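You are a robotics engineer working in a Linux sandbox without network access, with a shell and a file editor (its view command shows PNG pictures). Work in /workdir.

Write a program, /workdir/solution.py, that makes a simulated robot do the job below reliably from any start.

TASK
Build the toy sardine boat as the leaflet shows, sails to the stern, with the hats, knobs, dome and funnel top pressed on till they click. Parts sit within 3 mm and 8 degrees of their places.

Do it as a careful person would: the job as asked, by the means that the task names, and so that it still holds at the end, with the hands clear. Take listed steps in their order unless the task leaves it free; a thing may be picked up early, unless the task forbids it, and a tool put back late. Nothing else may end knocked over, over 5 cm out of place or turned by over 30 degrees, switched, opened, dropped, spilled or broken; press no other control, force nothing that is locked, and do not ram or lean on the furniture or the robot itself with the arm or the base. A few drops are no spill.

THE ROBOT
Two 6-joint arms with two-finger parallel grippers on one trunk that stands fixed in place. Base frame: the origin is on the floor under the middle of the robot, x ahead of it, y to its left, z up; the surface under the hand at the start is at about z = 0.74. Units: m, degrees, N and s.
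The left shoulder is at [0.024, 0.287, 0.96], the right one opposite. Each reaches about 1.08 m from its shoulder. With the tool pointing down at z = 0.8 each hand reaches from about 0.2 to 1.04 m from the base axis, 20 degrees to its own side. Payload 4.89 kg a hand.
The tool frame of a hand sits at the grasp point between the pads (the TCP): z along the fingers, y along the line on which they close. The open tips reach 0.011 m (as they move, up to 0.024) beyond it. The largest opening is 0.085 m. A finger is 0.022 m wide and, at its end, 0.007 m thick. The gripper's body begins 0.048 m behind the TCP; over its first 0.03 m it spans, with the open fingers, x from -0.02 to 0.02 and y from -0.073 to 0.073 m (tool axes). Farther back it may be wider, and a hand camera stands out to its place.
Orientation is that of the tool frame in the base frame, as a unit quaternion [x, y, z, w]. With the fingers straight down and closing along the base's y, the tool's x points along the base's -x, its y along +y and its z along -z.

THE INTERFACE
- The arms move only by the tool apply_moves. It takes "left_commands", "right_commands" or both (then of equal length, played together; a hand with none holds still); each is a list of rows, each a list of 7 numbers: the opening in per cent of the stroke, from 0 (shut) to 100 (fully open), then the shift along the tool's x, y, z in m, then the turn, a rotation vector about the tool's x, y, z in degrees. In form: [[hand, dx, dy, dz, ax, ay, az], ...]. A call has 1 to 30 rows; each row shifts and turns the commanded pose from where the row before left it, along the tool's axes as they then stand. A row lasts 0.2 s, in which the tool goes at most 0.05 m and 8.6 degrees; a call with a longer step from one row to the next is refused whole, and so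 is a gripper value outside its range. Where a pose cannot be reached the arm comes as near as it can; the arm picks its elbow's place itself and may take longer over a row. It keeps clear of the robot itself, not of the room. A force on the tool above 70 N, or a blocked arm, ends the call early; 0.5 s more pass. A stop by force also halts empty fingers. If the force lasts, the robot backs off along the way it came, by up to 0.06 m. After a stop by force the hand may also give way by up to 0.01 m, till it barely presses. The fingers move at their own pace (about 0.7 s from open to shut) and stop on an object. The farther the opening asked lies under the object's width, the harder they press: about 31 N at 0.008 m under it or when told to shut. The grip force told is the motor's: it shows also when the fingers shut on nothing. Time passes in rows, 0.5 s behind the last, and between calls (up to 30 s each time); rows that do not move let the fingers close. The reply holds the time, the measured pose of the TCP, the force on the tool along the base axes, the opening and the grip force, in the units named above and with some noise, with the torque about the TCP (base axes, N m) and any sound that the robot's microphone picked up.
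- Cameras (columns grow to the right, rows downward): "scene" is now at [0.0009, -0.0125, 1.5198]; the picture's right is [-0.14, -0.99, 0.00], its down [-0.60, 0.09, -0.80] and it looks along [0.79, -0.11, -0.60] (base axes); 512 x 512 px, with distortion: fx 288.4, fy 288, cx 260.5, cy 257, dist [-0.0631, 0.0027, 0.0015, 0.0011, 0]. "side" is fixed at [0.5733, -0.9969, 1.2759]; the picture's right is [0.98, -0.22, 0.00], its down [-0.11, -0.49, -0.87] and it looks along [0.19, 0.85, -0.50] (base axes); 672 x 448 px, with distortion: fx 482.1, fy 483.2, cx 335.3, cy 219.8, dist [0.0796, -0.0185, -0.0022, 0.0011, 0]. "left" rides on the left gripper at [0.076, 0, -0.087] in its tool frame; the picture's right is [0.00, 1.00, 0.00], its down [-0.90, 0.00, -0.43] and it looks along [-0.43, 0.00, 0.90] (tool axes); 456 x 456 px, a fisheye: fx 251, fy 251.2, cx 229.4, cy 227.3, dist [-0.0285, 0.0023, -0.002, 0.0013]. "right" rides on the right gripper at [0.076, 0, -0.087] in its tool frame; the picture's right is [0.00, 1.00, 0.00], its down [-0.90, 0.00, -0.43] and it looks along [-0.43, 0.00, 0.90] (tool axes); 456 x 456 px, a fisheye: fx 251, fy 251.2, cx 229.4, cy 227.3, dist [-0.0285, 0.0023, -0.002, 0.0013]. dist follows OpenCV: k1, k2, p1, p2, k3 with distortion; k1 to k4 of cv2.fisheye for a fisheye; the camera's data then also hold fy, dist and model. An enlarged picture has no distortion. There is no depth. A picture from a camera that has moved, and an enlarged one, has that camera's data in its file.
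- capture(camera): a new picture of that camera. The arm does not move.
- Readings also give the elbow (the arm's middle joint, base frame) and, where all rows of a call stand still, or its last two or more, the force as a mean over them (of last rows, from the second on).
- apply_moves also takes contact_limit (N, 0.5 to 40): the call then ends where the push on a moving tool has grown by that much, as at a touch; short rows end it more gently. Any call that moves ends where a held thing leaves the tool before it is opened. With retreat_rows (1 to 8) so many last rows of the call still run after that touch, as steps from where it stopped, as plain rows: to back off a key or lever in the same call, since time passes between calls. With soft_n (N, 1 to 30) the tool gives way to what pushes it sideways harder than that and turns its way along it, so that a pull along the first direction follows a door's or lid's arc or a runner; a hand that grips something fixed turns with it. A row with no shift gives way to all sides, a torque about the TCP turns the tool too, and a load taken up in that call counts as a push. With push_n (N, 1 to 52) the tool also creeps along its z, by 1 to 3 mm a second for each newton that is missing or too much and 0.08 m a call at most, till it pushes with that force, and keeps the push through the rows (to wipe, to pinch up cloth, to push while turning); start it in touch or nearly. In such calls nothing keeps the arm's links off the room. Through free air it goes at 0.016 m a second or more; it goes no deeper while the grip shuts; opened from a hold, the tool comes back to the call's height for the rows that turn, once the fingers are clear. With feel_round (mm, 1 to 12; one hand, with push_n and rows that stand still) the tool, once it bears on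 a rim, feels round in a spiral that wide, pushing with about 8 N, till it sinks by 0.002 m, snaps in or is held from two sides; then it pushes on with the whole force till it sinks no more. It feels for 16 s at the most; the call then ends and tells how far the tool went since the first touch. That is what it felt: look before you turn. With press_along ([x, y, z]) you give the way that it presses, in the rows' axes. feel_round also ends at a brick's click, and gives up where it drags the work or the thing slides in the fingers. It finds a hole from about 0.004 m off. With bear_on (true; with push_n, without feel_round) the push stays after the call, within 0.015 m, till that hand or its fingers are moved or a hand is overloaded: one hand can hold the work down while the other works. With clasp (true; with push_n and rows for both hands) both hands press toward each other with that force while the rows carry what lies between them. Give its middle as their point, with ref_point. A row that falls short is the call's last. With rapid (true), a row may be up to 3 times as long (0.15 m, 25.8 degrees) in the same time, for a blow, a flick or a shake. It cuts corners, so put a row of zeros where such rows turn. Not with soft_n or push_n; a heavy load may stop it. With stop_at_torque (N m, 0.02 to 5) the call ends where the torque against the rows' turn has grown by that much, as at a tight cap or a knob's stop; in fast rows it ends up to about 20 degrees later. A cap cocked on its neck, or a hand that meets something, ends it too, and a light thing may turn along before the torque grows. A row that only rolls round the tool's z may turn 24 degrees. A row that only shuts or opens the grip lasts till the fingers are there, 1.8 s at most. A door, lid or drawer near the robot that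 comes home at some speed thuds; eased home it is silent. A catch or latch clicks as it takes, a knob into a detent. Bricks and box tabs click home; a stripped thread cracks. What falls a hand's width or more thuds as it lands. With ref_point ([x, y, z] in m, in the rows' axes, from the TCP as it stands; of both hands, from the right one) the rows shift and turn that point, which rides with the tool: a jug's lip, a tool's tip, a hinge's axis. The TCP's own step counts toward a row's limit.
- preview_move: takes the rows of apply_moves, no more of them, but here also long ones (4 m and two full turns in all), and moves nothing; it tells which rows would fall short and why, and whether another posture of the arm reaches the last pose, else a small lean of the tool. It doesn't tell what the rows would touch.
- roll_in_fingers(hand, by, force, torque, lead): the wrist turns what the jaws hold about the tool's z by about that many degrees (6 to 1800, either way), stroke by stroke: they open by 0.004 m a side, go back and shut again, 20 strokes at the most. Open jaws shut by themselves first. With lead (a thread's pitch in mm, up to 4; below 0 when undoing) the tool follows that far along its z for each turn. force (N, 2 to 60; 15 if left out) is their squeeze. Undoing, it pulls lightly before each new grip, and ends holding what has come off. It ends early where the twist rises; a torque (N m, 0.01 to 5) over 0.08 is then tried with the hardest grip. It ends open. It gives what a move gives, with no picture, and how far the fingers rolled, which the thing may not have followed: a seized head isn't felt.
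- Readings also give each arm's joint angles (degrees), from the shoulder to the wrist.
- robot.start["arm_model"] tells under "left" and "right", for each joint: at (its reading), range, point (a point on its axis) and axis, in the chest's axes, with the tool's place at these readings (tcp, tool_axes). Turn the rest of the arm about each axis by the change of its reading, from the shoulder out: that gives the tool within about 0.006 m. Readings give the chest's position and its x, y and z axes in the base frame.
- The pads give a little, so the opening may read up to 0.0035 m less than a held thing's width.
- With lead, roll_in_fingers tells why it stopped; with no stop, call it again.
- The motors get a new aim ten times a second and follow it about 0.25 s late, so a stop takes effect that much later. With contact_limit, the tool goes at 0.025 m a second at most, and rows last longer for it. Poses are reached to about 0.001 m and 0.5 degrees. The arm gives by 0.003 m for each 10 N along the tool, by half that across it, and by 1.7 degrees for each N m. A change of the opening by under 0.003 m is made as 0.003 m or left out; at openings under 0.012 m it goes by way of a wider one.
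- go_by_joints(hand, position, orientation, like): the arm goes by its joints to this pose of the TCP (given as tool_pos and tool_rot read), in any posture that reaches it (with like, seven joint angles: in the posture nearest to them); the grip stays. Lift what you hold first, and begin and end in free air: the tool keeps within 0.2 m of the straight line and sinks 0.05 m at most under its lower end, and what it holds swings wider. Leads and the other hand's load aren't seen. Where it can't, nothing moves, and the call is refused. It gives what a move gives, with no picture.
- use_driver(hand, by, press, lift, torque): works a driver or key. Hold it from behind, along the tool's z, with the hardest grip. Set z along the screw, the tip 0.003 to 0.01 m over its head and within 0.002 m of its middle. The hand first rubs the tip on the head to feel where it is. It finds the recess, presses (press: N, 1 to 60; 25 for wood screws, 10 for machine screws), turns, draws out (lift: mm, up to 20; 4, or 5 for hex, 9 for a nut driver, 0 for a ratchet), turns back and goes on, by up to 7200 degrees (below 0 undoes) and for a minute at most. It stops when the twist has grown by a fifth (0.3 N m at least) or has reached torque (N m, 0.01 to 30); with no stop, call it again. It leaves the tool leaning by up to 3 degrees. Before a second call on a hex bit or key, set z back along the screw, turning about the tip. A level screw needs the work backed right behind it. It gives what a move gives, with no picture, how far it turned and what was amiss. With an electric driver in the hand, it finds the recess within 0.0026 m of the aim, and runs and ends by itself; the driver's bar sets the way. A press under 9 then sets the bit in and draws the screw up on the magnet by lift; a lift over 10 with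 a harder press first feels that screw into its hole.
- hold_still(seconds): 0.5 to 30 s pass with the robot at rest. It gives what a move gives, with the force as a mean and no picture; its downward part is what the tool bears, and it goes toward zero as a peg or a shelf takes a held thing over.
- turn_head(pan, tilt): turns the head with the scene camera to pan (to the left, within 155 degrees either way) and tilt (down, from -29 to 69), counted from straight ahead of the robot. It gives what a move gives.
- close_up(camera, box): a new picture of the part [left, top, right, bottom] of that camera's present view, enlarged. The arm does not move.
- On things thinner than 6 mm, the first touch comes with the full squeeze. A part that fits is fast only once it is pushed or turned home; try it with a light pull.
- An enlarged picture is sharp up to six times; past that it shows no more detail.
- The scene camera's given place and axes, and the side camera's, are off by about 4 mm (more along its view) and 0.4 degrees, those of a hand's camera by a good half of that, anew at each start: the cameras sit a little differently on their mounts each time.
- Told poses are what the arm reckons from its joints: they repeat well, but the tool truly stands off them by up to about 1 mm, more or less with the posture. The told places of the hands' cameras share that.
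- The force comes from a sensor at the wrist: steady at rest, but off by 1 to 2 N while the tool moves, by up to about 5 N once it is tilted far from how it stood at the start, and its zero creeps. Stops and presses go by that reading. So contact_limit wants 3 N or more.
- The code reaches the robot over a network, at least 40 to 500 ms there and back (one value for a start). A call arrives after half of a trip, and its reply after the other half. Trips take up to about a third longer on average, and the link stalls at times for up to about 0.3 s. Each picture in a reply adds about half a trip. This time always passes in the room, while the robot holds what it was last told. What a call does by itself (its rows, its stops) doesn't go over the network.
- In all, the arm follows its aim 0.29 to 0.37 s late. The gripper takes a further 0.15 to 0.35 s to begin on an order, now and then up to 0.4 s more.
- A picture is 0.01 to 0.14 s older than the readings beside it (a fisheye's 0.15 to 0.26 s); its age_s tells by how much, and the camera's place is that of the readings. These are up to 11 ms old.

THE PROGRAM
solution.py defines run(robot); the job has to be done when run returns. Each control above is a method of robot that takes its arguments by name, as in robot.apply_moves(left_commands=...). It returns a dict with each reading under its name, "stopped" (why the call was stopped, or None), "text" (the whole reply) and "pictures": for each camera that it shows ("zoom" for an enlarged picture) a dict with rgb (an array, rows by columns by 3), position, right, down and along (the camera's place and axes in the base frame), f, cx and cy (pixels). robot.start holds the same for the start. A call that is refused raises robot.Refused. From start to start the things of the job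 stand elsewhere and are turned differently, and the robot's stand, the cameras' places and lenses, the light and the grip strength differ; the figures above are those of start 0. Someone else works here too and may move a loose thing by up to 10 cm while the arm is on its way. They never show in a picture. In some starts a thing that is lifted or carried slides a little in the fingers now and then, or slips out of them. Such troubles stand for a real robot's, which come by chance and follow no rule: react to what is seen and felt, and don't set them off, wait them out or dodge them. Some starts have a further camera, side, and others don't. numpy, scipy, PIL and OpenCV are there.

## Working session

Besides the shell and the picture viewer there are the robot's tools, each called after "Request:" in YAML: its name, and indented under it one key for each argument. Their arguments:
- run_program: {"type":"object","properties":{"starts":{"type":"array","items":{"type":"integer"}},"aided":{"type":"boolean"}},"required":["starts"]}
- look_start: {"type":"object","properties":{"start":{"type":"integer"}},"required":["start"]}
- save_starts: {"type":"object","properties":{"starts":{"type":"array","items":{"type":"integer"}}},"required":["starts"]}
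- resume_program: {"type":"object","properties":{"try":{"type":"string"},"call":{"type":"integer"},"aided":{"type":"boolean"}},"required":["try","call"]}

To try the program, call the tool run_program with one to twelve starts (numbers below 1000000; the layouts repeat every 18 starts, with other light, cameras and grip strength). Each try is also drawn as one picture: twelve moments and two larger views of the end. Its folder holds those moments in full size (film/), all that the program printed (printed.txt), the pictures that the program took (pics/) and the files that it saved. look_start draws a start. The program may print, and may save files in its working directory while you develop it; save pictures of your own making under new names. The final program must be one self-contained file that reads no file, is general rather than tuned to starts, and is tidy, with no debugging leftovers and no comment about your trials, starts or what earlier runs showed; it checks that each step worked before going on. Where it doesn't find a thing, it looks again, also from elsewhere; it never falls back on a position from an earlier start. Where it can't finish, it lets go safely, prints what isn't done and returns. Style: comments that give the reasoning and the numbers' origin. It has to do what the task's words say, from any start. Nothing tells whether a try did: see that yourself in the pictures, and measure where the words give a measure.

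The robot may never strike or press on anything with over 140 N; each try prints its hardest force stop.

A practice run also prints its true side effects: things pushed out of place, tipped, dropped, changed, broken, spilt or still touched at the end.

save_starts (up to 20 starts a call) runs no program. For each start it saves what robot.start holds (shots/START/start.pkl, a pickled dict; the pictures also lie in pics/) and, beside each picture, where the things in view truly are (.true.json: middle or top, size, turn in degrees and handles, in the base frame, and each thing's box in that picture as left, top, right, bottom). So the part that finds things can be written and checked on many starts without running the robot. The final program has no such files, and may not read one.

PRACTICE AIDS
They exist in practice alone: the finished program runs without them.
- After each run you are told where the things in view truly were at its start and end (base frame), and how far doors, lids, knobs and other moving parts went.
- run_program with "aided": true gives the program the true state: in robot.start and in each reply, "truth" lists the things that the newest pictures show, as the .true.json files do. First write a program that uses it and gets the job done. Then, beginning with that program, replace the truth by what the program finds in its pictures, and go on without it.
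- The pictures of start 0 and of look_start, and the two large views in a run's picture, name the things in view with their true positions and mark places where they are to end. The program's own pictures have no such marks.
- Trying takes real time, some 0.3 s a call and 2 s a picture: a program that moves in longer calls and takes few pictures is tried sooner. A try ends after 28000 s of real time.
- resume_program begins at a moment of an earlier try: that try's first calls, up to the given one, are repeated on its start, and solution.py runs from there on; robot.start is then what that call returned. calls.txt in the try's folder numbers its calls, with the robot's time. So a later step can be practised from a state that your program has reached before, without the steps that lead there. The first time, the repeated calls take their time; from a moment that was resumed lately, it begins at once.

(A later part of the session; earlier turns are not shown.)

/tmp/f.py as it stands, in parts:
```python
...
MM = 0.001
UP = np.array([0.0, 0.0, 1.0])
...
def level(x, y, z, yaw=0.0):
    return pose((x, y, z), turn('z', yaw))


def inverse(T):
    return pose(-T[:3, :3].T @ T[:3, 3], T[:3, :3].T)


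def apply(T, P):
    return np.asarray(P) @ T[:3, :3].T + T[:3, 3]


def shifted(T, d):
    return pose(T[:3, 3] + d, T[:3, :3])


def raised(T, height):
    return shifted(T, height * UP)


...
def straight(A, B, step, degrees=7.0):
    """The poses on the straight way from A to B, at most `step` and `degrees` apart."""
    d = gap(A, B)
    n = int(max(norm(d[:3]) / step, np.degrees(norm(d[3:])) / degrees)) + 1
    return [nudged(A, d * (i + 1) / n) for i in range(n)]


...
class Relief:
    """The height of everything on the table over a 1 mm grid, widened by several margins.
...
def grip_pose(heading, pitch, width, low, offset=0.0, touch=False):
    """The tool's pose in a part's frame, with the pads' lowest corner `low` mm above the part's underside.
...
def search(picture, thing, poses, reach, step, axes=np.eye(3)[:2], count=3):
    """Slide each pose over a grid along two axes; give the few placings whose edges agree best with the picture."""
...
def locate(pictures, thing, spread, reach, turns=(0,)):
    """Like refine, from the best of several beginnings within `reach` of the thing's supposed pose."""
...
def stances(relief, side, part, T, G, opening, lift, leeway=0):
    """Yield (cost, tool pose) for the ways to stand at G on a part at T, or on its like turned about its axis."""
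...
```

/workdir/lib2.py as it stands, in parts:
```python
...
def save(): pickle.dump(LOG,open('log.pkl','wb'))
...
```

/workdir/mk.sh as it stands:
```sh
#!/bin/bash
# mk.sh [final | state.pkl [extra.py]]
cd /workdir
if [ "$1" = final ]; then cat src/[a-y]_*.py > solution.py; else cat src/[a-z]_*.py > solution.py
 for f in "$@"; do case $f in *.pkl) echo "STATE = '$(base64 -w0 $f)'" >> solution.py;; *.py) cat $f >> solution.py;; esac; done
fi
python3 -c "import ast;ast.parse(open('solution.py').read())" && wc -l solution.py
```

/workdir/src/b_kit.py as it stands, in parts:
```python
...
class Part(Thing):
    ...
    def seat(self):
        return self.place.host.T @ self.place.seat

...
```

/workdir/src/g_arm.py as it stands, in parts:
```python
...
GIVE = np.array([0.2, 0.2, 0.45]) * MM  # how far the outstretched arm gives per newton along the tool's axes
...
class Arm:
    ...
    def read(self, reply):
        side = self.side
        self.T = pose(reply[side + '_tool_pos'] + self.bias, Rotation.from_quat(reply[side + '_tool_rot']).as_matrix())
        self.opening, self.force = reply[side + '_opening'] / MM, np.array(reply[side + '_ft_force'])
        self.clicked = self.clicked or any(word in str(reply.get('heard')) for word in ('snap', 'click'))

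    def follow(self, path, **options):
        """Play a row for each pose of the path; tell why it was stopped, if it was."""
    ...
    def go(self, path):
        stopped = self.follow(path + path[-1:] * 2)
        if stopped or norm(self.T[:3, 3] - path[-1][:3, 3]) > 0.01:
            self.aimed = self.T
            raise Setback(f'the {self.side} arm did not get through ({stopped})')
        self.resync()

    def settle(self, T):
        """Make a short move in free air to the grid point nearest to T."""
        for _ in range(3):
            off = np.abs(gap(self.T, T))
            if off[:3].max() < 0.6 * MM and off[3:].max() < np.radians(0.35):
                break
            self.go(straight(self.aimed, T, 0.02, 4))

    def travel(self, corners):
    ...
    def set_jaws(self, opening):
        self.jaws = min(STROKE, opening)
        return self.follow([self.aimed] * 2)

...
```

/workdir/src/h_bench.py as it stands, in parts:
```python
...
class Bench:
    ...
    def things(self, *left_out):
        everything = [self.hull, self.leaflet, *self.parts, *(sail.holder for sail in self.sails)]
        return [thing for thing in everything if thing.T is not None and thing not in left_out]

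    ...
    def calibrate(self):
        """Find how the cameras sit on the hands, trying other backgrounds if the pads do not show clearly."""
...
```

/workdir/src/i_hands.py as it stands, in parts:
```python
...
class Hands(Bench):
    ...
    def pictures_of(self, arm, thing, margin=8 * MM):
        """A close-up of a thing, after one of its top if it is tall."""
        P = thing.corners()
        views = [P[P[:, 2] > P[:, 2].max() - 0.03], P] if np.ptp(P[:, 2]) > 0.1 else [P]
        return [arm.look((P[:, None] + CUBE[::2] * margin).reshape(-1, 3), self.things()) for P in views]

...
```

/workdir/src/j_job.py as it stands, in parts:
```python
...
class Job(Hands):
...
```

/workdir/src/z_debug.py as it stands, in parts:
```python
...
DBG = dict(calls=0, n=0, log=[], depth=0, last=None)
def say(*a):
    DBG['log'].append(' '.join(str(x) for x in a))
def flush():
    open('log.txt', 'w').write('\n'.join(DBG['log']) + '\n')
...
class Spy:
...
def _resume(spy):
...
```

```bash
cd /workdir; cut -c1-200 runs/020_start205/log.txt | head -150; cat o1.txt
```

```text
   locate boat s=0.82 d= [ 1.1  0.9  0.  -0.   0.   0.4] f001
found f002
survey hull=946,146,93 leaflet=1097,100,8 cabin=949,86,-87 wheelhouse=949,86,-87 roof=949,86,-87 funnel=950,67,-27 radar dome=948,105,-57 funnel top=950,67,-27 aft sardine block=946,158,-87 fore sardi
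== cabin call 11 t=15
SETBACK no grip takes the cabin on from where it is call 11
   locate boat s=0.81 d= [-1.4 -0.2 -0.   0.   0.  -0.3] f003
found f004
survey hull=945,146,92 leaflet=1098,100,9 cabin=947,86,-88 wheelhouse=947,86,-88 roof=947,86,-88 funnel=948,67,-28 radar dome=947,105,-58 funnel top=948,67,-28 aft sardine block=945,157,-88 fore sardi
== blue knob call 18 t=27
   examine blue knob at [885.2 641.1 747.6] axis [-0.7 -0.7 -0. ] tilt 91 s=0.82 f005
 pick blue knob left (0, np.float64(15.000000000000002), np.float64(3.85), 0, 0) tw 0 pitch -58 at [885.2 641.1 747.6] call 22
   locate blue knob s=0.82 d= [ 0.1 -0.2 -0.7 -0.   0.  -0.4] f006
     l n=6 [4]  z=764.3 short [-0.2  0.   0.1] F [-0.1 -1.1  0.8] open 26.0
     l n=2   z=764.4 short [-0.2 -0.1  0.2] F [-0.2 -1.2  0.5] open 14.9
 put on table call 28
     STOP stopped in row 28 (left hand): the held thing left the tool; the commanded pose is now the measured one call 29 open 0.0 0.0149 [0.6683, 0.1254, 0.7846] [0.4203, -0.6006, 1.0002]
SETBACK the blue knob has slipped call 29
   locate boat s=0.81 d= [-0. -0. -0.  0.  0. -0.] f007
found f008
survey hull=945,146,92 leaflet=1097,100,9 cabin=947,86,-88 wheelhouse=947,86,-88 roof=947,86,-88 funnel=948,67,-28 radar dome=947,105,-58 funnel top=948,67,-28 aft sardine block=945,157,-88 fore sardi
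== blue knob call 37 t=74
   examine blue knob at [662.6  56.5 747.5] axis [-0.   1.   0.1] tilt 85 s=0.66 f009
 pick blue knob left (0, np.float64(15.000000000000002), np.float64(3.85), 0, 0) tw 0 pitch -58 at [662.6  56.5 747.5] call 42
   locate blue knob s=0.96 d= [ 0.3  0.2 -1.7 -0.  -0.  -1.2] f010
     l n=6 [4]  z=763.3 short [-0.4  0.3 -0. ] F [ 1.7 -0.6 -3.7] open 26.0
     l n=2   z=763.3 short [-0.4  0.4 -0. ] F [ 1.6 -0.7 -3.4] open 14.9
 put on table call 49
   refine blue knob s=1.00 d= [-0.  -0.1 -0.1 -0.1 -0.2  0. ] f011
     l n=10 [5]  z=766.5 short [-0.1  0.1  0.3] F [-0.6 -0.2  2.5] open 14.9
== blue knob call 55 t=123
   examine blue knob at [675.7 119.9 740. ] axis [ 0. -0.  1.] tilt 0 s=0.92 f012
 pick blue knob right (0, 15, 1.5, 0, 0) tw 0 pitch 25 at [675.7 119.9 740. ] call 59
   locate blue knob s=1.00 d= [-0.1  1.1 -0.1  0.   0.   0.2] f013
     r n=6 [4]  z=768.4 short [0.5 0.6 0.2] F [ 0.3  0.3 -0.2] open 26.0
     r n=2   z=768.6 short [0.5 0.5 0.4] F [0.4 0.4 0. ] open 14.9
 put on mizzen sail call 67
   refine blue knob s=0.87 d= [ 0.1  0.   0.1  0.1 -0.4 -0. ] f014
   locate mizzen sail s=0.79 d= [-0.5 -0.3  0.3  1.4  0.2 -0. ] f015
     r n=9 [5]  z=942.1 short [-0.1  0.4  2.1] F [0.8 0.6 3.5] open 14.9
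     r n=3   z=941.9 short [-0.5  0.5  4. ] F [0.5 0.5 6. ] open 14.9
     r n=3   z=941.5 short [0.2 0.6 6.3] F [0.6 0.3 8.6] open 14.3
     r n=3   z=941.0 short [-0.3  0.6  9. ] F [ 0.7  0.4 12. ] open 14.3
     r n=3   z=938.4 short [-0.2  0.7  9.9] F [ 0.9  0.6 13.4] open 14.3
     r n=5   z=938.9 short [0.2 0.2 0.5] F [0.7 0.2 0.7] open 14.3
   locate blue knob s=1.00 d= [-0.1  1.4  1.8 -0.1 -1.2 -0.7] f016
     r n=9 [4]  z=952.9 short [-0.5 -0.4  1.5] F [0.4 0.8 2.7] open 0.0
     r n=3   z=952.5 short [-0.7  0.3  4.8] F [1.  0.3 6.8] open 0.0
     r n=4   z=951.6 short [-0.7  0.1  9.3] F [ 0.7 -0.1 13.5] open 0.0
     r n=4   z=951.4 short [-0.7  0.2 14.5] F [ 0.8 -0.1 20.8] open 0.0
     r n=4   z=951.2 short [-0.4 -0.2 19.6] F [ 0.3  0.2 27.6] open 0.0
     r n=4   z=951.0 short [-0.8 -0.5 24.7] F [ 0.6 -0.2 34.7] open 0.0
     r n=4   z=950.5 short [ 0.1 -0.1 29.6] F [ 1.1 -0.2 42.2] open 0.0
     r n=4   z=948.8 short [-0.5 -0.3 31.8] F [ 1.  -0.2 43.7] open 0.0 heard=snap
     r n=10   z=949.8 short [-0.9  0.1  1. ] F [-1.   0.4  1.8] open 0.0
== gold knob call 94 t=257
 pick gold knob left (0, 15, 1.5, 0, 0) tw 0 pitch 15 at [697.5  57.4 740. ] call 94
   locate gold knob s=0.89 d= [ 0.5 -1.  -0.9  0.   0.  -0.3] f017
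     l n=6 [4]  z=767.1 short [-0.4  0.1 -0. ] F [ 0.1 -0.1  0.1] open 25.7
     l n=2   z=767.1 short [-0.4  0.1 -0. ] F [ 0.4 -0.1  0.1] open 14.9
 put on main sail call 101
   refine gold knob s=1.00 d= [ 0.2 -0.1  0.2  0.1  0.1 -0. ] f018
   locate main sail s=0.67 d= [ 0.7 -0.7 -0.5  1.5  0.2  0.1] f019
   refine gold knob s=0.97 d= [ 0.   0.1 -0.   0.1  0.1 -0. ] f020
   locate main sail s=0.67 d= [ 0.1 -0.   0.  -0.1  0.   0. ] f021
     l n=9 [5]  z=990.3 short [0.  0.9 1.6] F [ 0.2 -0.4  2.9] open 14.9
     l n=3   z=990.2 short [-0.7  1.   4.2] F [ 0.1 -0.1  6.7] open 14.9
     l n=3   z=989.9 short [-0.3  1.   6.7] F [ 0.2  0.1 10.4] open 14.9
     l n=3   z=988.5 short [-0.2  0.8  8.3] F [ 0.1  0.1 13.2] open 14.9
     l n=3   z=985.9 short [-0.   0.6  9.2] F [ 0.1 -0.1 14.4] open 14.9
     l n=5   z=986.4 short [0.1 0.  0.5] F [ 0.2 -0.2  0.9] open 14.9
   locate gold knob s=0.92 d= [ 1.6 -0.4  1.1 -0.   0.1  0.3] f022
     l n=9 [4] stop z=1002.2 short [0.1 0.5 2.6] F [-0.2  0.   1. ] open 0.0
     l n=4   z=1001.7 short [-0.1  0.2  4.3] F [-0.3  0.2  7.6] open 0.0
     l n=4   z=1000.9 short [-0.3  0.4  8.8] F [-0.1 -0.1 13.4] open 0.0
     l n=4   z=1000.6 short [-0.   0.5 14.4] F [-0.3  0.2 23. ] open 0.0
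     l n=4   z=1000.4 short [ 0.7  0.4 19. ] F [-0.2 -0.1 29.1] open 0.0
     l n=4   z=1000.3 short [-0.1  0.5 24. ] F [ 0.1  0.1 37.1] open 0.0
     l n=4   z=1000.1 short [-0.1  0.7 28.6] F [-0.4  0.1 44.6] open 0.0
     l n=3   z=1000.0 short [ 0.6  0.5 31.7] F [ 0.1  0.  48.9] open 0.0
     l n=2   z=1000.0 short [ 0.5  0.5 33. ] F [ 0.1  0.2 50.4] open 0.0
     l n=11   z=1002.0 short [-0.1  0.6  2. ] F [-0.1 -0.1  4.1] open 0.0
   locate gold knob s=0.91 d= [ 2.1 -0.4  2.5 -0.8 -0.1 -1.6] f023
     l n=9 [4]  z=1001.8 short [0.1 0.5 1. ] F [ 0.1 -0.1  1.7] open 0.0
     l n=4   z=1001.1 short [0.5 0.6 4.7] F [-0.3  0.   8.6] open 0.0
     l n=4   z=1000.1 short [0.2 0.5 8.6] F [-0.3  0.1 14. ] open 0.0
     l n=4   z=1000.0 short [ 0.6  0.8 14.1] F [-0.3  0.1 22.3] open 0.0
     l n=4   z=999.9 short [ 0.4  0.8 19. ] F [-0.2  0.  30. ] open 0.0
     l n=4   z=999.7 short [ 0.8  0.6 23.5] F [-0.2  0.  37.1] open 0.0
     l n=4   z=999.5 short [ 1.3  0.3 27.9] F [ 0.2  0.1 43. ] open 0.0
     l n=3   z=999.4 short [ 1.2  0.2 31.7] F [ 0.6  0.1 49.2] open 0.0
     l n=2   z=999.4 short [ 1.   0.3 32.9] F [ 0.5  0.  50.5] open 0.0
     l n=11   z=1001.6 short [1.2 0.5 2.2] F [-0.7 -0.2  4.4] open 0.0
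   locate gold knob s=0.88 d= [ 2.  -0.2  2.5 -0.6 -0.2 -1.2] f024
   locate gold knob s=0.88 d= [ 1.8 -0.2  0.1 -0.6 -0.  -0.8] f025
SETBACK the gold knob is not home call 151
   locate boat s=0.82 d= [ 0. -0. -0.  0.  0.  0.] f026
found f027 gold knob:0.37
found f028 gold knob:0.37
found f029 gold knob:0.37
found f030 gold knob:0.37
found f031 gold knob:0.37
found f032 gold knob:0.37
survey hull=945,146,92 leaflet=1098,101,8 cabin=947,86,-88 wheelhouse=947,86,-88 roof=947,86,-88 funnel=948,67,-28 radar dome=947,105,-58 funnel top=948,67,-28 aft sardine block=945,157,-88 fore sardi
== gold knob call 173 t=503
SETBACK the gold knob is not where it was seen call 173
   locate boat s=0.82 d= [ 0. -0. -0.  0.  0.  0.] f033
found f034 gold knob:0.41
found f035 gold knob:0.41
found f036 gold knob:0.41
found f037 gold knob:0.41
found f038 gold knob:0.41
found f039 gold knob:0.41
survey hull=945,146,92 leaflet=1097,101,8 cabin=947,86,-88 wheelhouse=947,86,-88 roof=947,86,-88 funnel=948,67,-28 radar dome=947,105,-58 funnel top=948,67,-28 aft sardine block=945,157,-88 fore sardi
== gold knob call 195 t=558
SETBACK the gold knob is not where it was seen call 199
   examine gold knob at [908.  198.6 795.7] axis [-0.6 -0.  -0.8] tilt 143 s=0.19 f040
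   locate boat s=0.83 d= [-0. -0. -0.  0.  0.  0.] f041
found f042 gold knob:0.33
found f043
survey hull=945,146,92 leaflet=1097,101,8 cabin=947,86,-88 wheelhouse=947,86,-88 roof=947,86,-88 funnel=948,67,-28 radar dome=947,105,-58 funnel top=948,67,-28 aft sardine block=945,157,-88 fore sardi
== gold knob call 209 t=591
   examine gold knob at [945.  240.  963.6] axis [0. 0. 1.] tilt 0 s=0.82 f044
   locate gold knob s=1.00 d= [ 1.3  0.1  1.5  1.9  0.4 -0.5] f045
   locate gold knob s=1.00 d= [ 1.2  0.1 -0.7  1.8  0.5 -0.4] f046
     l n=9 [4] stop z=1002.6 short [-0.3 -0.8  2.7] F [0. 0. 1.] open 0.0
     l n=4   z=1001.8 short [0.1 0.3 4. ] F [0.  0.  7.7] open 0.0
     l n=4   z=1000.9 short [0.7 0.5 8.5] F [-0.2  0.  13.9] open 0.0
     l n=4   z=1000.7 short [ 0.4  0.8 14. ] F [-0.4 -0.1 21.8] open 0.0
     l n=4   z=1000.7 short [ 0.1  0.2 19.3] F [-0.5  0.2 29.3] open 0.0
     l n=4   z=1000.5 short [-0.   0.5 24.1] F [-0.4  0.1 37.2] open 0.0
     l n=4   z=1000.4 short [ 1.1  0.4 28.7] F [ 0.1  0.1 44.9] open 0.0
     l n=3   z=1000.3 short [ 0.7  0.4 31.7] F [ 0.4 -0.1 49.3] open 0.0
     l n=2   z=1000.3 short [ 0.5  0.5 33. ] F [ 0.4  0.2 50.8] open 0.0
     l n=11   z=1002.2 short [0.4 0.3 1.9] F [-0.5 -0.1  3.6] open 0.0
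   locate gold knob s=0.67 d= [-3.  -1.1 -2.8 -0.3 -0.6 -0.1] f047
     l n=9 [4]  z=998.5 short [ 0.4 -0.   0. ] F [ 0.5 -0.2  0.1] open 0.0
     l n=4   z=992.8 short [ 0.7  0.3 -0.4] F [ 0.3 -0.1  0.3] open 0.0
     l n=6   z=984.5 short [ 0.8  0.2 -0.1] F [ 0.5 -0.3  0.5] open 0.0
     l n=3   z=984.4 short [ 1.2  0.  -0.1] F [ 0.  -0.4  0.3] open 0.0
   locate gold knob s=0.41 d= [-2.9 -1.2 -4.8 -0.3 -0.4 -0.3] f048
 pick gold knob left (0, 15, 1.5, 0, 0) tw 0 pitch 15 at [945.  240.  961.4] call 239
   locate gold knob s=0.86 d= [-5.7 -0.5 -0.3  0.  -0.   1.2] f049
     l n=6 [4]  z=988.7 short [-0.   0.6 -0.5] F [ 0.2 -0.1  0.3] open 26.0
     l n=2   z=988.8 short [-0.   0.5 -0.4] F [0.1 0.  0.5] open 14.9
 put on main sail call 245
   refine gold knob s=0.93 d= [ 0.3 -0.2  0.5  0.2  0.5  0. ] f050
   locate main sail s=0.67 d= [-4.4  0.9  0.6  0.5 -0.2  0.5] f051
     l n=9 [5] stop z=993.7 short [0.1 0.5 5.4] F [0.1 0.  0.7] open 14.9
     l n=2   z=993.5 short [-0.3 -0.1  1.7] F [0.  0.  3.6] open 14.9
     l n=2   z=993.5 short [-0.6 -0.1  3.2] F [-0.1 -0.1  5.1] open 14.9
0 |12| 23
1 |12| red lam:l15>0.68,-0.10 deckhan:r45 26
2 main sa:r0>0.81,-0.10 aft sar:r15w15>0.68,0.26 |37| 48
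3 |34| aft sar:r25>0.68,0.04 deckhan:l45 70
4 |13| deckhan:r0>0.68,0.04 26
5 |12| aft sar:r15t11 red hat:r0>0.68,0.02 25
6 |11| red hat:l45 22
7 |15| aft sar:r0>0.68,-0.04 fore sa:r0>0.68,-0.04 skipper:r45 main sa:r35>0.97,-0.15 main sa:l55 33
8 |12| white h:r0>0.68,0.06 28
```

View /workdir/runs/020_start205/film.png

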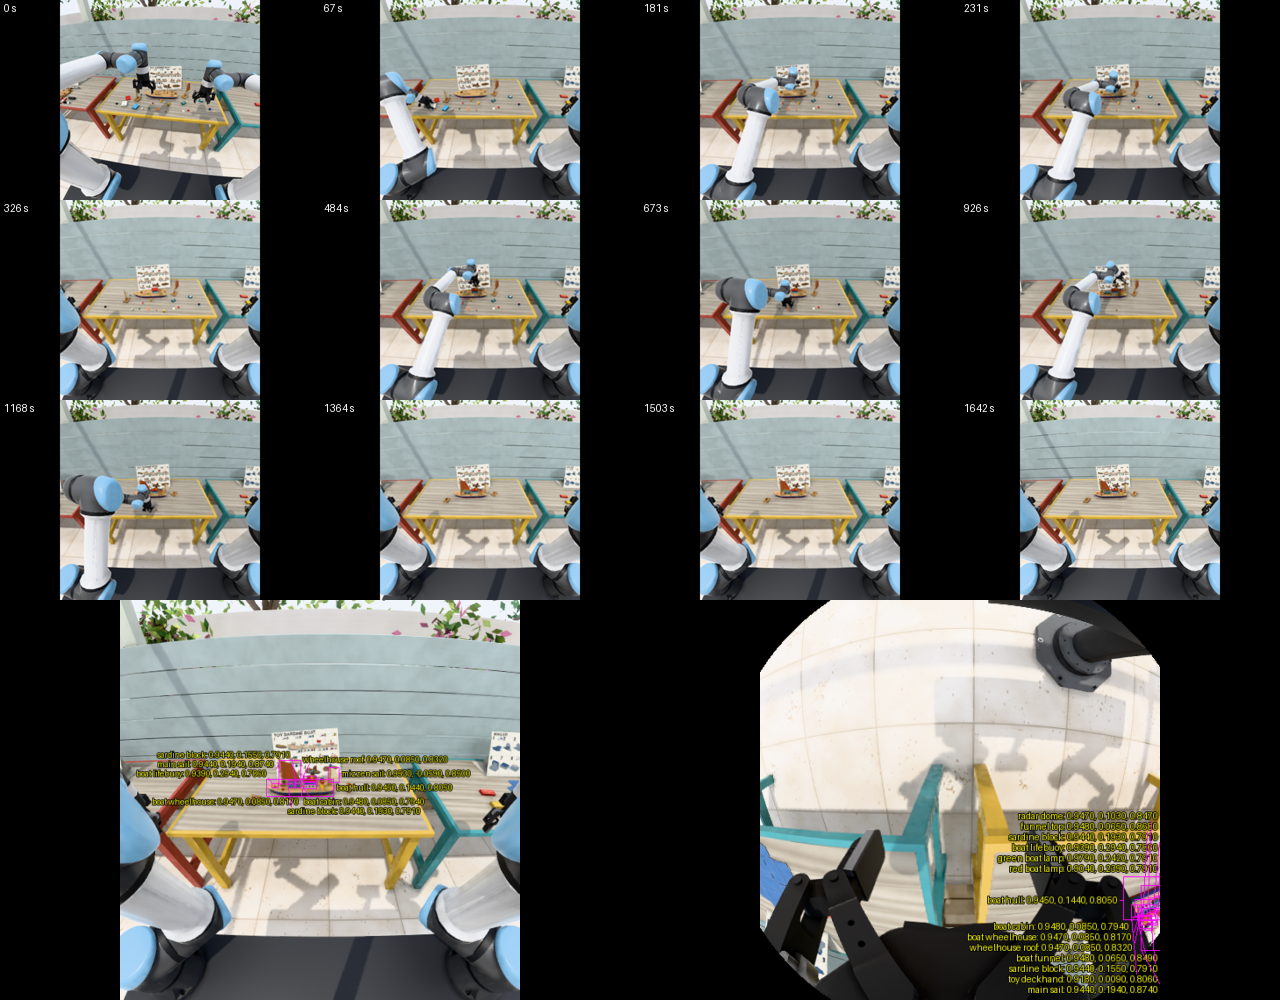

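```bash
cd /workdir; cut -c1-200 runs/020_start205/log.txt | tail -n +151; for s in 200 201 202 203 204 205 206 207 208 209 210 211; do echo -n "$s: "; awk '/^== /{n=$2" "$3} /heard=snap/{match($0,/F \[[^]]*\]/); s=substr($0,RSTART+3,RLENGTH-4); split(s,a," "); printf "%s %s(%s) | ", n, a[3]>p?a[3]:p, $0~/open 0.0/?"top":"grip"} /F \[/{match($0,/F \[[^]]*\]/); s=substr($0,RSTART+3,RLENGTH-4); split(s,a," "); p=a[3]}' runs/019_start$s/log.txt; echo; done; python3 - <<'E'
from PIL import Image
ims=[Image.open(f'/workdir/runs/020_start205/f{n:03d}.jpg') for n in (19,22,23,44)]
W=Image.new('RGB',(1824,912))
W.paste(ims[0],(0,0));W.paste(ims[1],(912,0));W.paste(ims[2],(1368,0));W.paste(ims[3],(0,456))
W.crop((0,0,1824,912)).save('/workdir/v/a.png')
E
```

```text
     l n=2   z=993.1 short [ 0.5 -0.3  4.1] F [-0.2 -0.4  6.2] open 14.9
     l n=2   z=988.2 short [ 0.4 -0.1 -0. ] F [ 0.2 -0.2  0.3] open 14.9
     l n=3   z=988.2 short [ 0.  -0.1  0. ] F [ 0.2 -0.3  0.4] open 14.9
     l n=2 [5]  z=988.2 short [ 0.  -0.1  0.1] F [ 0.  -0.2  0.2] open 14.9
     l n=3   z=987.7 short [-0.  -0.3  3.4] F [-0.5 -0.3  6.3] open 14.9
     l n=3   z=988.0 short [ 0.1 -0.9  0.3] F [-0.2 -0.2  1.3] open 14.9
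   locate gold knob s=0.87 d= [ 1.2 -0.1  0.3  0.2 -0.8 -0.1] f052
     l n=9 [4] stop z=1002.7 short [0.3 0.1 3.4] F [ 0.  -0.2  1.5] open 0.0
     l n=4   z=1002.0 short [-0.7 -0.1  3.9] F [-0.2 -0.1  8.6] open 0.0
     l n=4   z=1001.2 short [-0.4 -0.1  8.2] F [-0.4  0.  14.3] open 0.0
     l n=4   z=1001.2 short [ 0.   0.  13.7] F [-0.7  0.2 22.4] open 0.0
     l n=4   z=1001.0 short [-0.4 -0.2 18.6] F [-0.9 -0.1 30.1] open 0.0
     l n=4   z=1000.9 short [ 0.3 -0.5 23.3] F [-0.7  0.2 37.2] open 0.0
     l n=4   z=1000.8 short [-0.  -0.3 27.9] F [-0.6  0.1 43.6] open 0.0
     l n=3   z=1000.4 short [-0.2 -0.7 31.2] F [-0.7 -0.2 49. ] open 0.0 heard=snap
     l n=10   z=1001.4 short [0.8 0.1 1. ] F [-0.5  0.1  3.5] open 0.0
end 277 833
200: 
201: 
202: 
203: 
204: 
205: 
206: 
207: 
208: 
209: 
210: 
211: awk: cmd. line:1: /^== /{n=$2" "$3} /heard=snap/{match($0,/F \[[^]]*\]/); s=substr($0,RSTART+3,RLENGTH-4); split(s,a," "); printf "%s %s(%s) | ", n, a[3]>p?a[3]:p, $0~/open 0.0/?"top":"grip"} /F \[/{match($0,/F \[[^]]*\]/); s=substr($0,RSTART+3,RLENGTH-4); split(s,a," "); p=a[3]}
awk: cmd. line:1:                                                                                                                                          ^ syntax error
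awk: cmd. line:1: /^== /{n=$2" "$3} /heard=snap/{match($0,/F \[[^]]*\]/); s=substr($0,RSTART+3,RLENGTH-4); split(s,a," "); printf "%s %s(%s) | ", n, a[3]>p?a[3]:p, $0~/open 0.0/?"top":"grip"} /F \[/{match($0,/F \[[^]]*\]/); s=substr($0,RSTART+3,RLENGTH-4); split(s,a," "); p=a[3]}
awk: cmd. line:1:                                                                                                                                          ^ syntax error
awk: cmd. line:1: /^== /{n=$2" "$3} /heard=snap/{match($0,/F \[[^]]*\]/); s=substr($0,RSTART+3,RLENGTH-4); split(s,a," "); printf "%s %s(%s) | ", n, a[3]>p?a[3]:p, $0~/open 0.0/?"top":"grip"} /F \[/{match($0,/F \[[^]]*\]/); s=substr($0,RSTART+3,RLENGTH-4); split(s,a," "); p=a[3]}
awk: cmd. line:1:                                                                                                                                          ^ syntax error
awk: cmd. line:1: /^== /{n=$2" "$3} /heard=snap/{match($0,/F \[[^]]*\]/); s=substr($0,RSTART+3,RLENGTH-4); split(s,a," "); printf "%s %s(%s) | ", n, a[3]>p?a[3]:p, $0~/open 0.0/?"top":"grip"} /F \[/{match($0,/F \[[^]]*\]/); s=substr($0,RSTART+3,RLENGTH-4); split(s,a," "); p=a[3]}
awk: cmd. line:1:                                                                                                                                          ^ syntax error
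awk: cmd. line:1: /^== /{n=$2" "$3} /heard=snap/{match($0,/F \[[^]]*\]/); s=substr($0,RSTART+3,RLENGTH-4); split(s,a," "); printf "%s %s(%s) | ", n, a[3]>p?a[3]:p, $0~/open 0.0/?"top":"grip"} /F \[/{match($0,/F \[[^]]*\]/); s=substr($0,RSTART+3,RLENGTH-4); split(s,a," "); p=a[3]}
awk: cmd. line:1:                                                                                                                                          ^ syntax error
awk: cmd. line:1: /^== /{n=$2" "$3} /heard=snap/{match($0,/F \[[^]]*\]/); s=substr($0,RSTART+3,RLENGTH-4); split(s,a," "); printf "%s %s(%s) | ", n, a[3]>p?a[3]:p, $0~/open 0.0/?"top":"grip"} /F \[/{match($0,/F \[[^]]*\]/); s=substr($0,RSTART+3,RLENGTH-4); split(s,a," "); p=a[3]}
awk: cmd. line:1:                                                                                                                                          ^ syntax error
awk: cmd. line:1: /^== /{n=$2" "$3} /heard=snap/{match($0,/F \[[^]]*\]/); s=substr($0,RSTART+3,RLENGTH-4); split(s,a," "); printf "%s %s(%s) | ", n, a[3]>p?a[3]:p, $0~/open 0.0/?"top":"grip"} /F \[/{match($0,/F \[[^]]*\]/); s=substr($0,RSTART+3,RLENGTH-4); split(s,a," "); p=a[3]}
awk: cmd. line:1:                                                                                                                                          ^ syntax error
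awk: cmd. line:1: /^== /{n=$2" "$3} /heard=snap/{match($0,/F \[[^]]*\]/); s=substr($0,RSTART+3,RLENGTH-4); split(s,a," "); printf "%s %s(%s) | ", n, a[3]>p?a[3]:p, $0~/open 0.0/?"top":"grip"} /F \[/{match($0,/F \[[^]]*\]/); s=substr($0,RSTART+3,RLENGTH-4); split(s,a," "); p=a[3]}
awk: cmd. line:1:                                                                                                                                          ^ syntax error
awk: cmd. line:1: /^== /{n=$2" "$3} /heard=snap/{match($0,/F \[[^]]*\]/); s=substr($0,RSTART+3,RLENGTH-4); split(s,a," "); printf "%s %s(%s) | ", n, a[3]>p?a[3]:p, $0~/open 0.0/?"top":"grip"} /F \[/{match($0,/F \[[^]]*\]/); s=substr($0,RSTART+3,RLENGTH-4); split(s,a," "); p=a[3]}
awk: cmd. line:1:                                                                                                                                          ^ syntax error
awk: cmd. line:1: /^== /{n=$2" "$3} /heard=snap/{match($0,/F \[[^]]*\]/); s=substr($0,RSTART+3,RLENGTH-4); split(s,a," "); printf "%s %s(%s) | ", n, a[3]>p?a[3]:p, $0~/open 0.0/?"top":"grip"} /F \[/{match($0,/F \[[^]]*\]/); s=substr($0,RSTART+3,RLENGTH-4); split(s,a," "); p=a[3]}
awk: cmd. line:1:                                                                                                                                          ^ syntax error
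awk: cmd. line:1: /^== /{n=$2" "$3} /heard=snap/{match($0,/F \[[^]]*\]/); s=substr($0,RSTART+3,RLENGTH-4); split(s,a," "); printf "%s %s(%s) | ", n, a[3]>p?a[3]:p, $0~/open 0.0/?"top":"grip"} /F \[/{match($0,/F \[[^]]*\]/); s=substr($0,RSTART+3,RLENGTH-4); split(s,a," "); p=a[3]}
awk: cmd. line:1:                                                                                                                                          ^ syntax error
awk: cmd. line:1: /^== /{n=$2" "$3} /heard=snap/{match($0,/F \[[^]]*\]/); s=substr($0,RSTART+3,RLENGTH-4); split(s,a," "); printf "%s %s(%s) | ", n, a[3]>p?a[3]:p, $0~/open 0.0/?"top":"grip"} /F \[/{match($0,/F \[[^]]*\]/); s=substr($0,RSTART+3,RLENGTH-4); split(s,a," "); p=a[3]}
awk: cmd. line:1:                                                                                                                                          ^ syntax error
```

View /workdir/v/a.png

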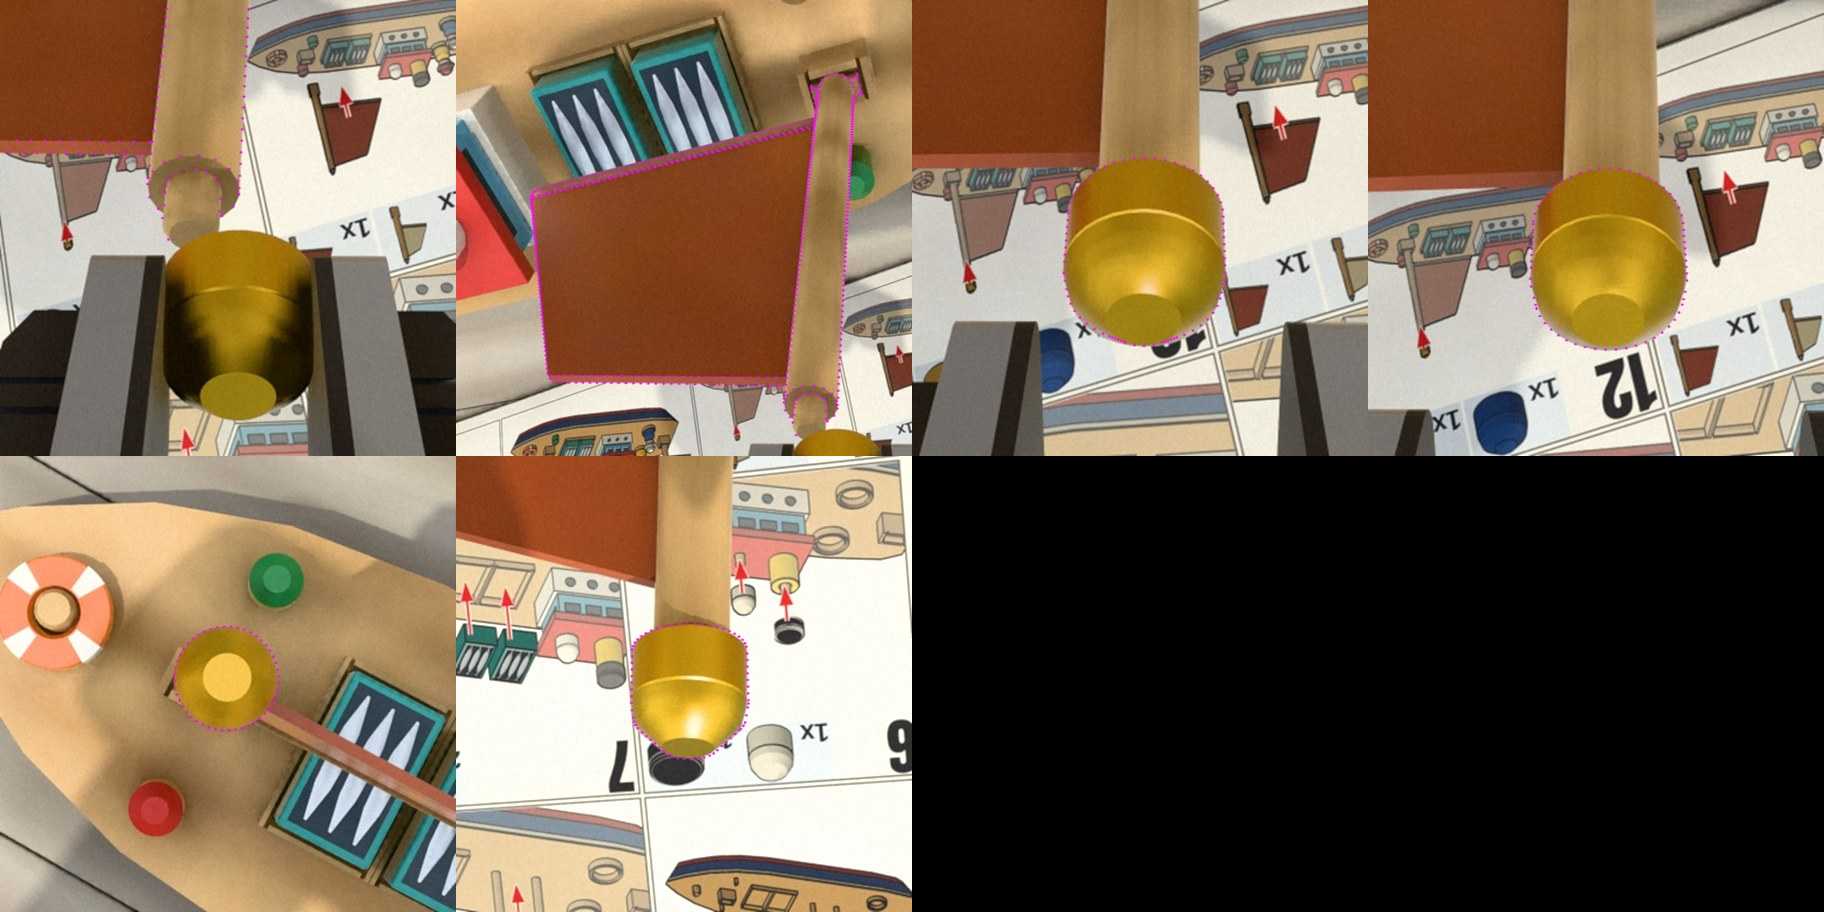

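```bash
cd /workdir; cat > stats4.py <<'E'
import sys,glob,re
for d in sorted(glob.glob(f'/workdir/runs/{sys.argv[1]}*')):
    out=[];p=0
    for l in open(d+'/log.txt'):
        if l.startswith('== '): n=l[3:l.index(' call')]; tops=0; mx=0
        m=re.search(r'F \[([^]]*)\]',l)
        if m:
            f=float(m[1].split()[2])
            if '[4]' in l and 'open 0.0' in l: tops+=1
            if 'heard=snap' in l: out.append(f'{n.split()[0] if "knob" in n or "hat" in n else n.split()[1]}{"T"*tops} {p:.0f}-{f:.0f}')
            p=f
        elif 'snap' in l: out.append(n+' ?')
    print(d[-3:],' | '.join(out))
E
python3 stats4.py 019; python3 stats4.py 018 2>/dev/null; python3 stats4.py 017 2>/dev/null;  sed -n '/== gold knob/,$p' runs/019_start206/log.txt | cut -c1-130
```

```text
200 dome 9-12 | topT 17-22 | white 7-12 | red 4-6
201 domeT 15-23 | topT 9-16 | white 6-8 | red 3-5 | blue 10-12 | gold 5-9
202 dome 15-17 | top 15-19 | white 4-7 | red 4-6 | blue 12-15 | gold 8-10
203 dome 17-22 | top 14-18 | white 1-6 | red 5-9 | blue 19-23 | gold 18-21
204 domeT 15-21 | top 16-17 | white 6-8 | red 3-6 | blueT 10-15 | gold 6-10
205 domeT 16-23 | topT 15-20 | white 3-6 | red 6-10
206 dome 7-11 | topT 9-16 | white 4-4 | red 3-5 | blue 16-19 | gold 14-16
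207 domeT 8-15 | topT 8-15 | white 6-10
208 dome 13-14 | topT 15-21 | white 6-7 | red 6-10 | blue 10-14 | gold 10-14
209 dome 7-11 | top 15-15
210 dome 15-17 | top 13-15 | white 6-10 | red 5-8 | blue 6-7 | gold 12-14
211 domeT 16-22 | topT 16-24 | white 4-6 | red 4-4 | blue 11-13 | goldT 49-51
rt6 
t13 dome 15-19 | topT 9-16 | white 4-6 | red 6-10 | blue 19-21 | gold 14-17
rt6 domeT 16-23 | topT 18-22
== gold knob call 320 t=1232
 pick gold knob left (0, 15, 1.5, 0, 0) tw 0 pitch 15 at [ 741.3 -210.1  740. ] call 320
   locate gold knob s=0.88 d= [ 0.  -0.4 -0.7 -0.   0.  -0.7] f080
     l n=6 [4]  z=767.6 short [ 0.1 -0.1  0.3] F [ 0.5  0.2 -0.2] open 25.2
     l n=2   z=767.7 short [ 0.1 -0.1  0.4] F [ 0.3 -0.1 -0.3] open 14.8
 put on main sail call 326
   refine gold knob s=0.90 d= [ 0.7 -0.2 -0.3 -0.1 -0.1  0. ] f081
   locate main sail s=0.65 d= [-0.4  1.   0.2 -1.2  0.2 -0.1] f082
     l n=9 [5]  z=990.9 short [ 0.6 -0.2  1.6] F [ 0.4 -0.6  2.8] open 14.8
     l n=3   z=990.8 short [-0.1 -0.   4.1] F [ 0.3 -0.4  6.2] open 14.8
     l n=3   z=990.6 short [ 0.1 -0.1  6.7] F [ 0.5 -0.7 10.3] open 14.8
     l n=3   z=990.4 short [-0.  -0.3  9.3] F [ 0.5 -0.5 13.9] open 14.8
     l n=3   z=989.3 short [ 0.7 -0.3 11.2] F [ 0.2 -0.8 16.1] open 14.8 heard=snap
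     l n=5   z=989.7 short [0.4 0.2 0.4] F [ 0.1 -0.4  0.7] open 14.8
end 339 1289
```

```bash
cd /workdir; ls runs/020_start205/*.pkl | grep state; head -3 runs/020_start205/calls.txt; wc -l runs/020_start205/calls.txt; sed -n '525,560p' runs/020_start205/calls.txt | tr '\n' ';'; echo; sed -n '/== gold knob/,$p' runs/019_start211/log.txt | cut -c1-130; sed -n '/== blue knob/,/== gold/p' runs/019_start204/log.txt | cut -c1-130
```

```text
runs/020_start205/state11.pkl
runs/020_start205/state173.pkl
runs/020_start205/state18.pkl
runs/020_start205/state195.pkl
runs/020_start205/state209.pkl
runs/020_start205/state37.pkl
runs/020_start205/state55.pkl
runs/020_start205/state94.pkl
1 0.1 s capture
2 0.5 s capture
3 4.8 s apply_moves
711 runs/020_start205/calls.txt
525 1244.9 s apply_moves;526 1247.7 s apply_moves;527 1250.0 s apply_moves;528 1251.8 s apply_moves;529 1258.8 s apply_moves;530 1264.5 s apply_moves;531 1264.7 s close_up;532 1266.4 s apply_moves;533 1268.4 s apply_moves;534 1270.0 s apply_moves;535 1271.9 s apply_moves;536 1277.1 s apply_moves;537 1277.3 s close_up;538 1277.6 s close_up;539 1281.1 s apply_moves;540 1281.3 s close_up;541 1281.7 s close_up;542 1284.0 s apply_moves;543 1285.5 s apply_moves;544 1286.9 s apply_moves;545 1289.5 s apply_moves;546 1291.0 s apply_moves;547 1292.4 s apply_moves;548 1293.8 s apply_moves;549 1295.2 s apply_moves;550 1297.1 s apply_moves;551 1298.5 s apply_moves;552 1300.3 s apply_moves;553 1300.5 s close_up;554 1303.2 s apply_moves;555 1304.6 s apply_moves;556 1307.5 s apply_moves;557 1309.1 s apply_moves;558 1310.8 s apply_moves;559 1312.4 s apply_moves;560 1314.0 s apply_moves;
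== gold knob call 505 t=2095
 pick gold knob right (0, 15, 1.5, 0, 0) tw 0 pitch 15 at [ 661.7 -277.4  740. ] call 505
   locate gold knob s=0.84 d= [-0.   1.3 -0.5 -0.   0.  -1.3] f107
     r n=6 [4]  z=767.1 short [ 0.5  0.2 -0.3] F [1.9 0.5 0.2] open 25.7
     r n=2   z=767.2 short [ 0.5  0.2 -0.2] F [ 2.4 -0.1  0.3] open 14.8
 put on main sail call 512
   refine gold knob s=0.93 d= [ 0.7  0.2 -0.4 -0.1  0.4  0. ] f108
   locate main sail s=0.67 d= [-0.  -0.6  0.1 -1.5  0.1 -0.1] f109
     r n=9 [5]  z=990.5 short [0.1 0.1 1.1] F [1.6 0.5 3.4] open 14.8
     r n=3   z=990.2 short [ 0.4 -0.2  3.6] F [1.5 0.4 7.3] open 14.8
     r n=3   z=989.9 short [ 0.  -0.2  6. ] F [1.5 0.4 9.7] open 14.8
     r n=3   z=987.9 short [ 0.5 -0.   7.5] F [ 1.8 -0.1 12.2] open 14.8
     r n=4   z=988.2 short [ 0.9 -0.4  0.3] F [1.6 0.4 1.6] open 14.8
   locate gold knob s=0.96 d= [2.1 0.5 0.6 0.2 0.2 0.3] f110
     r n=9 [4] stop z=1002.5 short [ 0.3 -0.4  3.4] F [1.6 0.1 1.4] open 0.0
     r n=4   z=1001.9 short [-0.1 -0.5  4.3] F [1.9 0.2 8.1] open 0.0
     r n=4   z=1000.8 short [-0.1 -0.2  8.7] F [ 1.7 -0.2 14.7] open 0.0
     r n=4   z=1000.7 short [-0.4 -0.6 14.2] F [ 1.9 -0.1 22.6] open 0.0
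     r n=4   z=1000.4 short [-0.2 -0.4 19.1] F [ 1.9 -0.6 30.7] open 0.0
     r n=4   z=1000.5 short [-0.3 -0.3 24. ] F [ 2.  -0.1 38. ] open 0.0
     r n=4   z=1000.3 short [-0.   0.1 28.4] F [ 1.7 -0.4 45.1] open 0.0
     r n=3   z=1000.2 short [-0.2 -0.  31.6] F [ 1.8 -0.3 49.4] open 0.0
     r n=2   z=999.5 short [-0.1  0.3 32.3] F [ 2.8  0.  50.9] open 0.0 heard=snap
     r n=11   z=1000.7 short [-0.1 -0.1  1.2] F [ 1.3 -0.1  3.7] open 0.0
end 541 2252
== blue knob call 311 t=1195
 pick blue knob left (0, 15, 1.5, 0, 0) tw 0 pitch 0 at [852.5 489.2 740. ] call 311
   locate blue knob s=1.00 d= [-1.5 -0.1  0.2  0.   0.  -3.2] f074
     l n=6 [4]  z=765.5 short [-0.3  0.1 -0.7] F [ 0.  -0.3  0.7] open 26.0
     l n=2   z=765.7 short [-0.3  0.1 -0.3] F [ 0.3 -0.2  0.9] open 14.8
 put on mizzen sail call 318
   refine blue knob s=0.87 d= [ 0.5  0.  -0.7 -0.  -0.1 -0. ] f075
   locate mizzen sail s=0.72 d= [-1.3  1.5 -1.3 -1.3  0.3 -0.8] f076
     l n=9 [5]  z=938.9 short [ 0.1 -0.3  0.5] F [ 0.7 -1.1  0.4] open 14.8
     l n=4   z=938.5 short [ 0.5 -0.2  4.1] F [ 0.8 -1.2  6.5] open 14.8
     l n=4   z=938.9 short [-0.4  0.   0.4] F [ 0.8 -0.8  1.1] open 14.8
   locate blue knob s=1.00 d= [ 0.6  0.6 -0.2  0.3 -0.6 -0.5] f077
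     l n=9 [4]  z=950.8 short [0.1 0.2 2.5] F [ 0.6 -1.2  3.4] open 0.0
     l n=3   z=950.2 short [ 0.6 -0.6  5.7] F [ 0.6 -0.7  9.5] open 0.0
     l n=4   z=949.0 short [ 0.5 -0.1  9.3] F [ 0.9 -0.4 15. ] open 0.0 heard=snap
     l n=5   z=949.7 short [-0.1 -0.1  0.7] F [ 1.3 -0.3  0.6] open 0.0
== gold knob call 336 t=1275
```

```bash
cd /workdir; cat > x2.py <<'E'
def run(robot):
    DBG['t0'] = time.time()
    spy = Spy(robot); _resume(spy)
    job = Job(spy); job.calibrate()
    arm = job.arms['left']; arm.aimed = arm.T; arm.jaws = arm.opening
    part = job.parts[-1]; part.T = raised(part.seat(), 2 * MM)
    home = arm.T
    def wrench():
        r = spy.hold_still(seconds=1); arm.read(r)
        return np.array(r['left_ft_force']), np.array(r['left_moment'])
    try:
        for behind in BEHIND:
            for _ in range(2):
                T, s = locate(job.pictures_of(arm, part), part, (3, 3, 0.3, 1, 1, 3), 5 * MM)
                part.T = level(*T[:2, 3], part.seat()[2, 3] + 2 * MM)
            relief = Relief(job.things(part))
            G = grip_pose(0, PITCH, 0, 13.8, offset=3 - behind, touch=True)
            tool = next(stances(relief, 'left', part, part.T, G, 12, 0.015))[1]
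            arm.jaws = 0
            job.travel(arm, raised(tool, 0.015)); arm.settle(raised(tool, 9 * MM))
            F0, M0 = wrench()
            arm.follow(straight(arm.aimed, raised(arm.aimed, -12 * MM), 1.5 * MM), contact_limit=4)
            give = arm.T[:3, :3] @ np.diag(GIVE) @ arm.T[:3, :3].T
            for force in (6, 12, 18, 24, 30):
                goal = shifted(arm.aimed, give @ (arm.force - F0 - force * UP))
                arm.follow(straight(arm.aimed, goal, 2 * MM) + [goal])
                F, M = wrench(); F = F - F0; M = M - M0
                r0 = np.cross(F, M) / (F @ F); top = part.T[2, 3] + 13.8 * MM
                c = arm.T[:3, 3] + r0 + F * (top - 1 * MM - arm.T[2, 3] - r0[2]) / F[2]
                local = apply(inverse(arm.T), c) * 1e3
                hd = np.cross(UP, arm.T[:3, 1]); off = c - part.T[:3, 3]
                say('behind', behind, 'F', F, 'contact in tool', local, 'off axis along', round(-off @ hd * 1e3, 1), 'across', round(off @ arm.T[:3, 1] * 1e3, 1), 'z', round(arm.T[2, 3] * 1e3, 1), 'SNAP' * arm.clicked)
                if arm.clicked: break
            arm.go(straight(arm.aimed, raised(tool, 0.015), 5 * MM)); arm.set_jaws(30)
            if arm.clicked: break
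    except Exception: say(traceback.format_exc())
    flush()
BEHIND, PITCH = (5, 3, 1.5, 0, -1.5), 15
E
./mk.sh runs/020_start205/state94.pkl x2.py
```

```text
2195 solution.py
```

Request:
resume_program:
  try: "020_start205"
  call: 552

```text
start 205: the program ran to its end; ended at 1311 s after 6 calls; force stops 0; side effects: none; picture: runs/021_start205/film.png
truly, at the start (base frame, m): boat hull middle [0.947, 0.143, 0.805], turned 93.0 degrees; boat cabin middle [0.746, 0.524, 0.752], turned 15.0 degrees; boat wheelhouse middle [0.719, 0.385, 0.751], turned 159.0 degrees; wheelhouse roof middle [0.858, 0.529, 0.744], turned -153.0 degrees; boat funnel middle [0.794, 0.038, 0.753], turned -8.0 degrees; red boat lamp middle [0.802, 0.213, 0.749], turned -21.0 degrees; green boat lamp middle [0.716, 0.237, 0.749], turned 41.0 degrees; boat lifebuoy middle [0.717, 0.142, 0.744], turned -93.0 degrees; sardine block middle [0.84, -0.131, 0.749], turned 39.0 degrees; sardine block middle [0.905, -0.335, 0.749], turned -27.0 degrees; toy skipper middle [0.778, -0.406, 0.764], turned -157.0 degrees; toy deckhand middle [0.84, 0.121, 0.764], turned 35.0 degrees; main sail middle [1.012, -0.182, 0.844], turned 145.0 degrees; mizzen sail middle [0.878, 0.403, 0.82], turned 168.0 degrees; funnel top middle [0.747, 0.62, 0.746], turned -88.0 degrees; radar dome middle [0.705, 0.307, 0.751], turned 86.0 degrees
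truly, at the end (base frame, m): boat hull middle [0.945, 0.143, 0.805], turned 91.0 degrees; boat cabin middle [0.946, 0.084, 0.794], turned 91.0 degrees; boat wheelhouse middle [0.945, 0.084, 0.817], turned 91.0 degrees; wheelhouse roof middle [0.945, 0.084, 0.832], turned -89.0 degrees; boat funnel middle [0.946, 0.065, 0.849], turned -28.0 degrees; red boat lamp middle [0.905, 0.239, 0.791], turned -18.0 degrees; green boat lamp middle [0.98, 0.24, 0.791], turned 30.0 degrees; boat lifebuoy middle [0.941, 0.293, 0.786], turned -122.0 degrees; sardine block middle [0.944, 0.192, 0.791], turned -89.0 degrees; sardine block middle [0.944, 0.154, 0.791], turned -89.0 degrees; toy deckhand middle [0.915, 0.008, 0.806], turned 48.0 degrees; main sail middle [0.944, 0.193, 0.874], turned 91.0 degrees; mizzen sail middle [0.947, -0.06, 0.85], turned 91.0 degrees; funnel top middle [0.946, 0.064, 0.868], turned -156.0 degrees; radar dome middle [0.945, 0.102, 0.847], turned 32.0 degrees; skipper hat middle [0.98, 0.01, 0.83], turned -47.0 degrees
```

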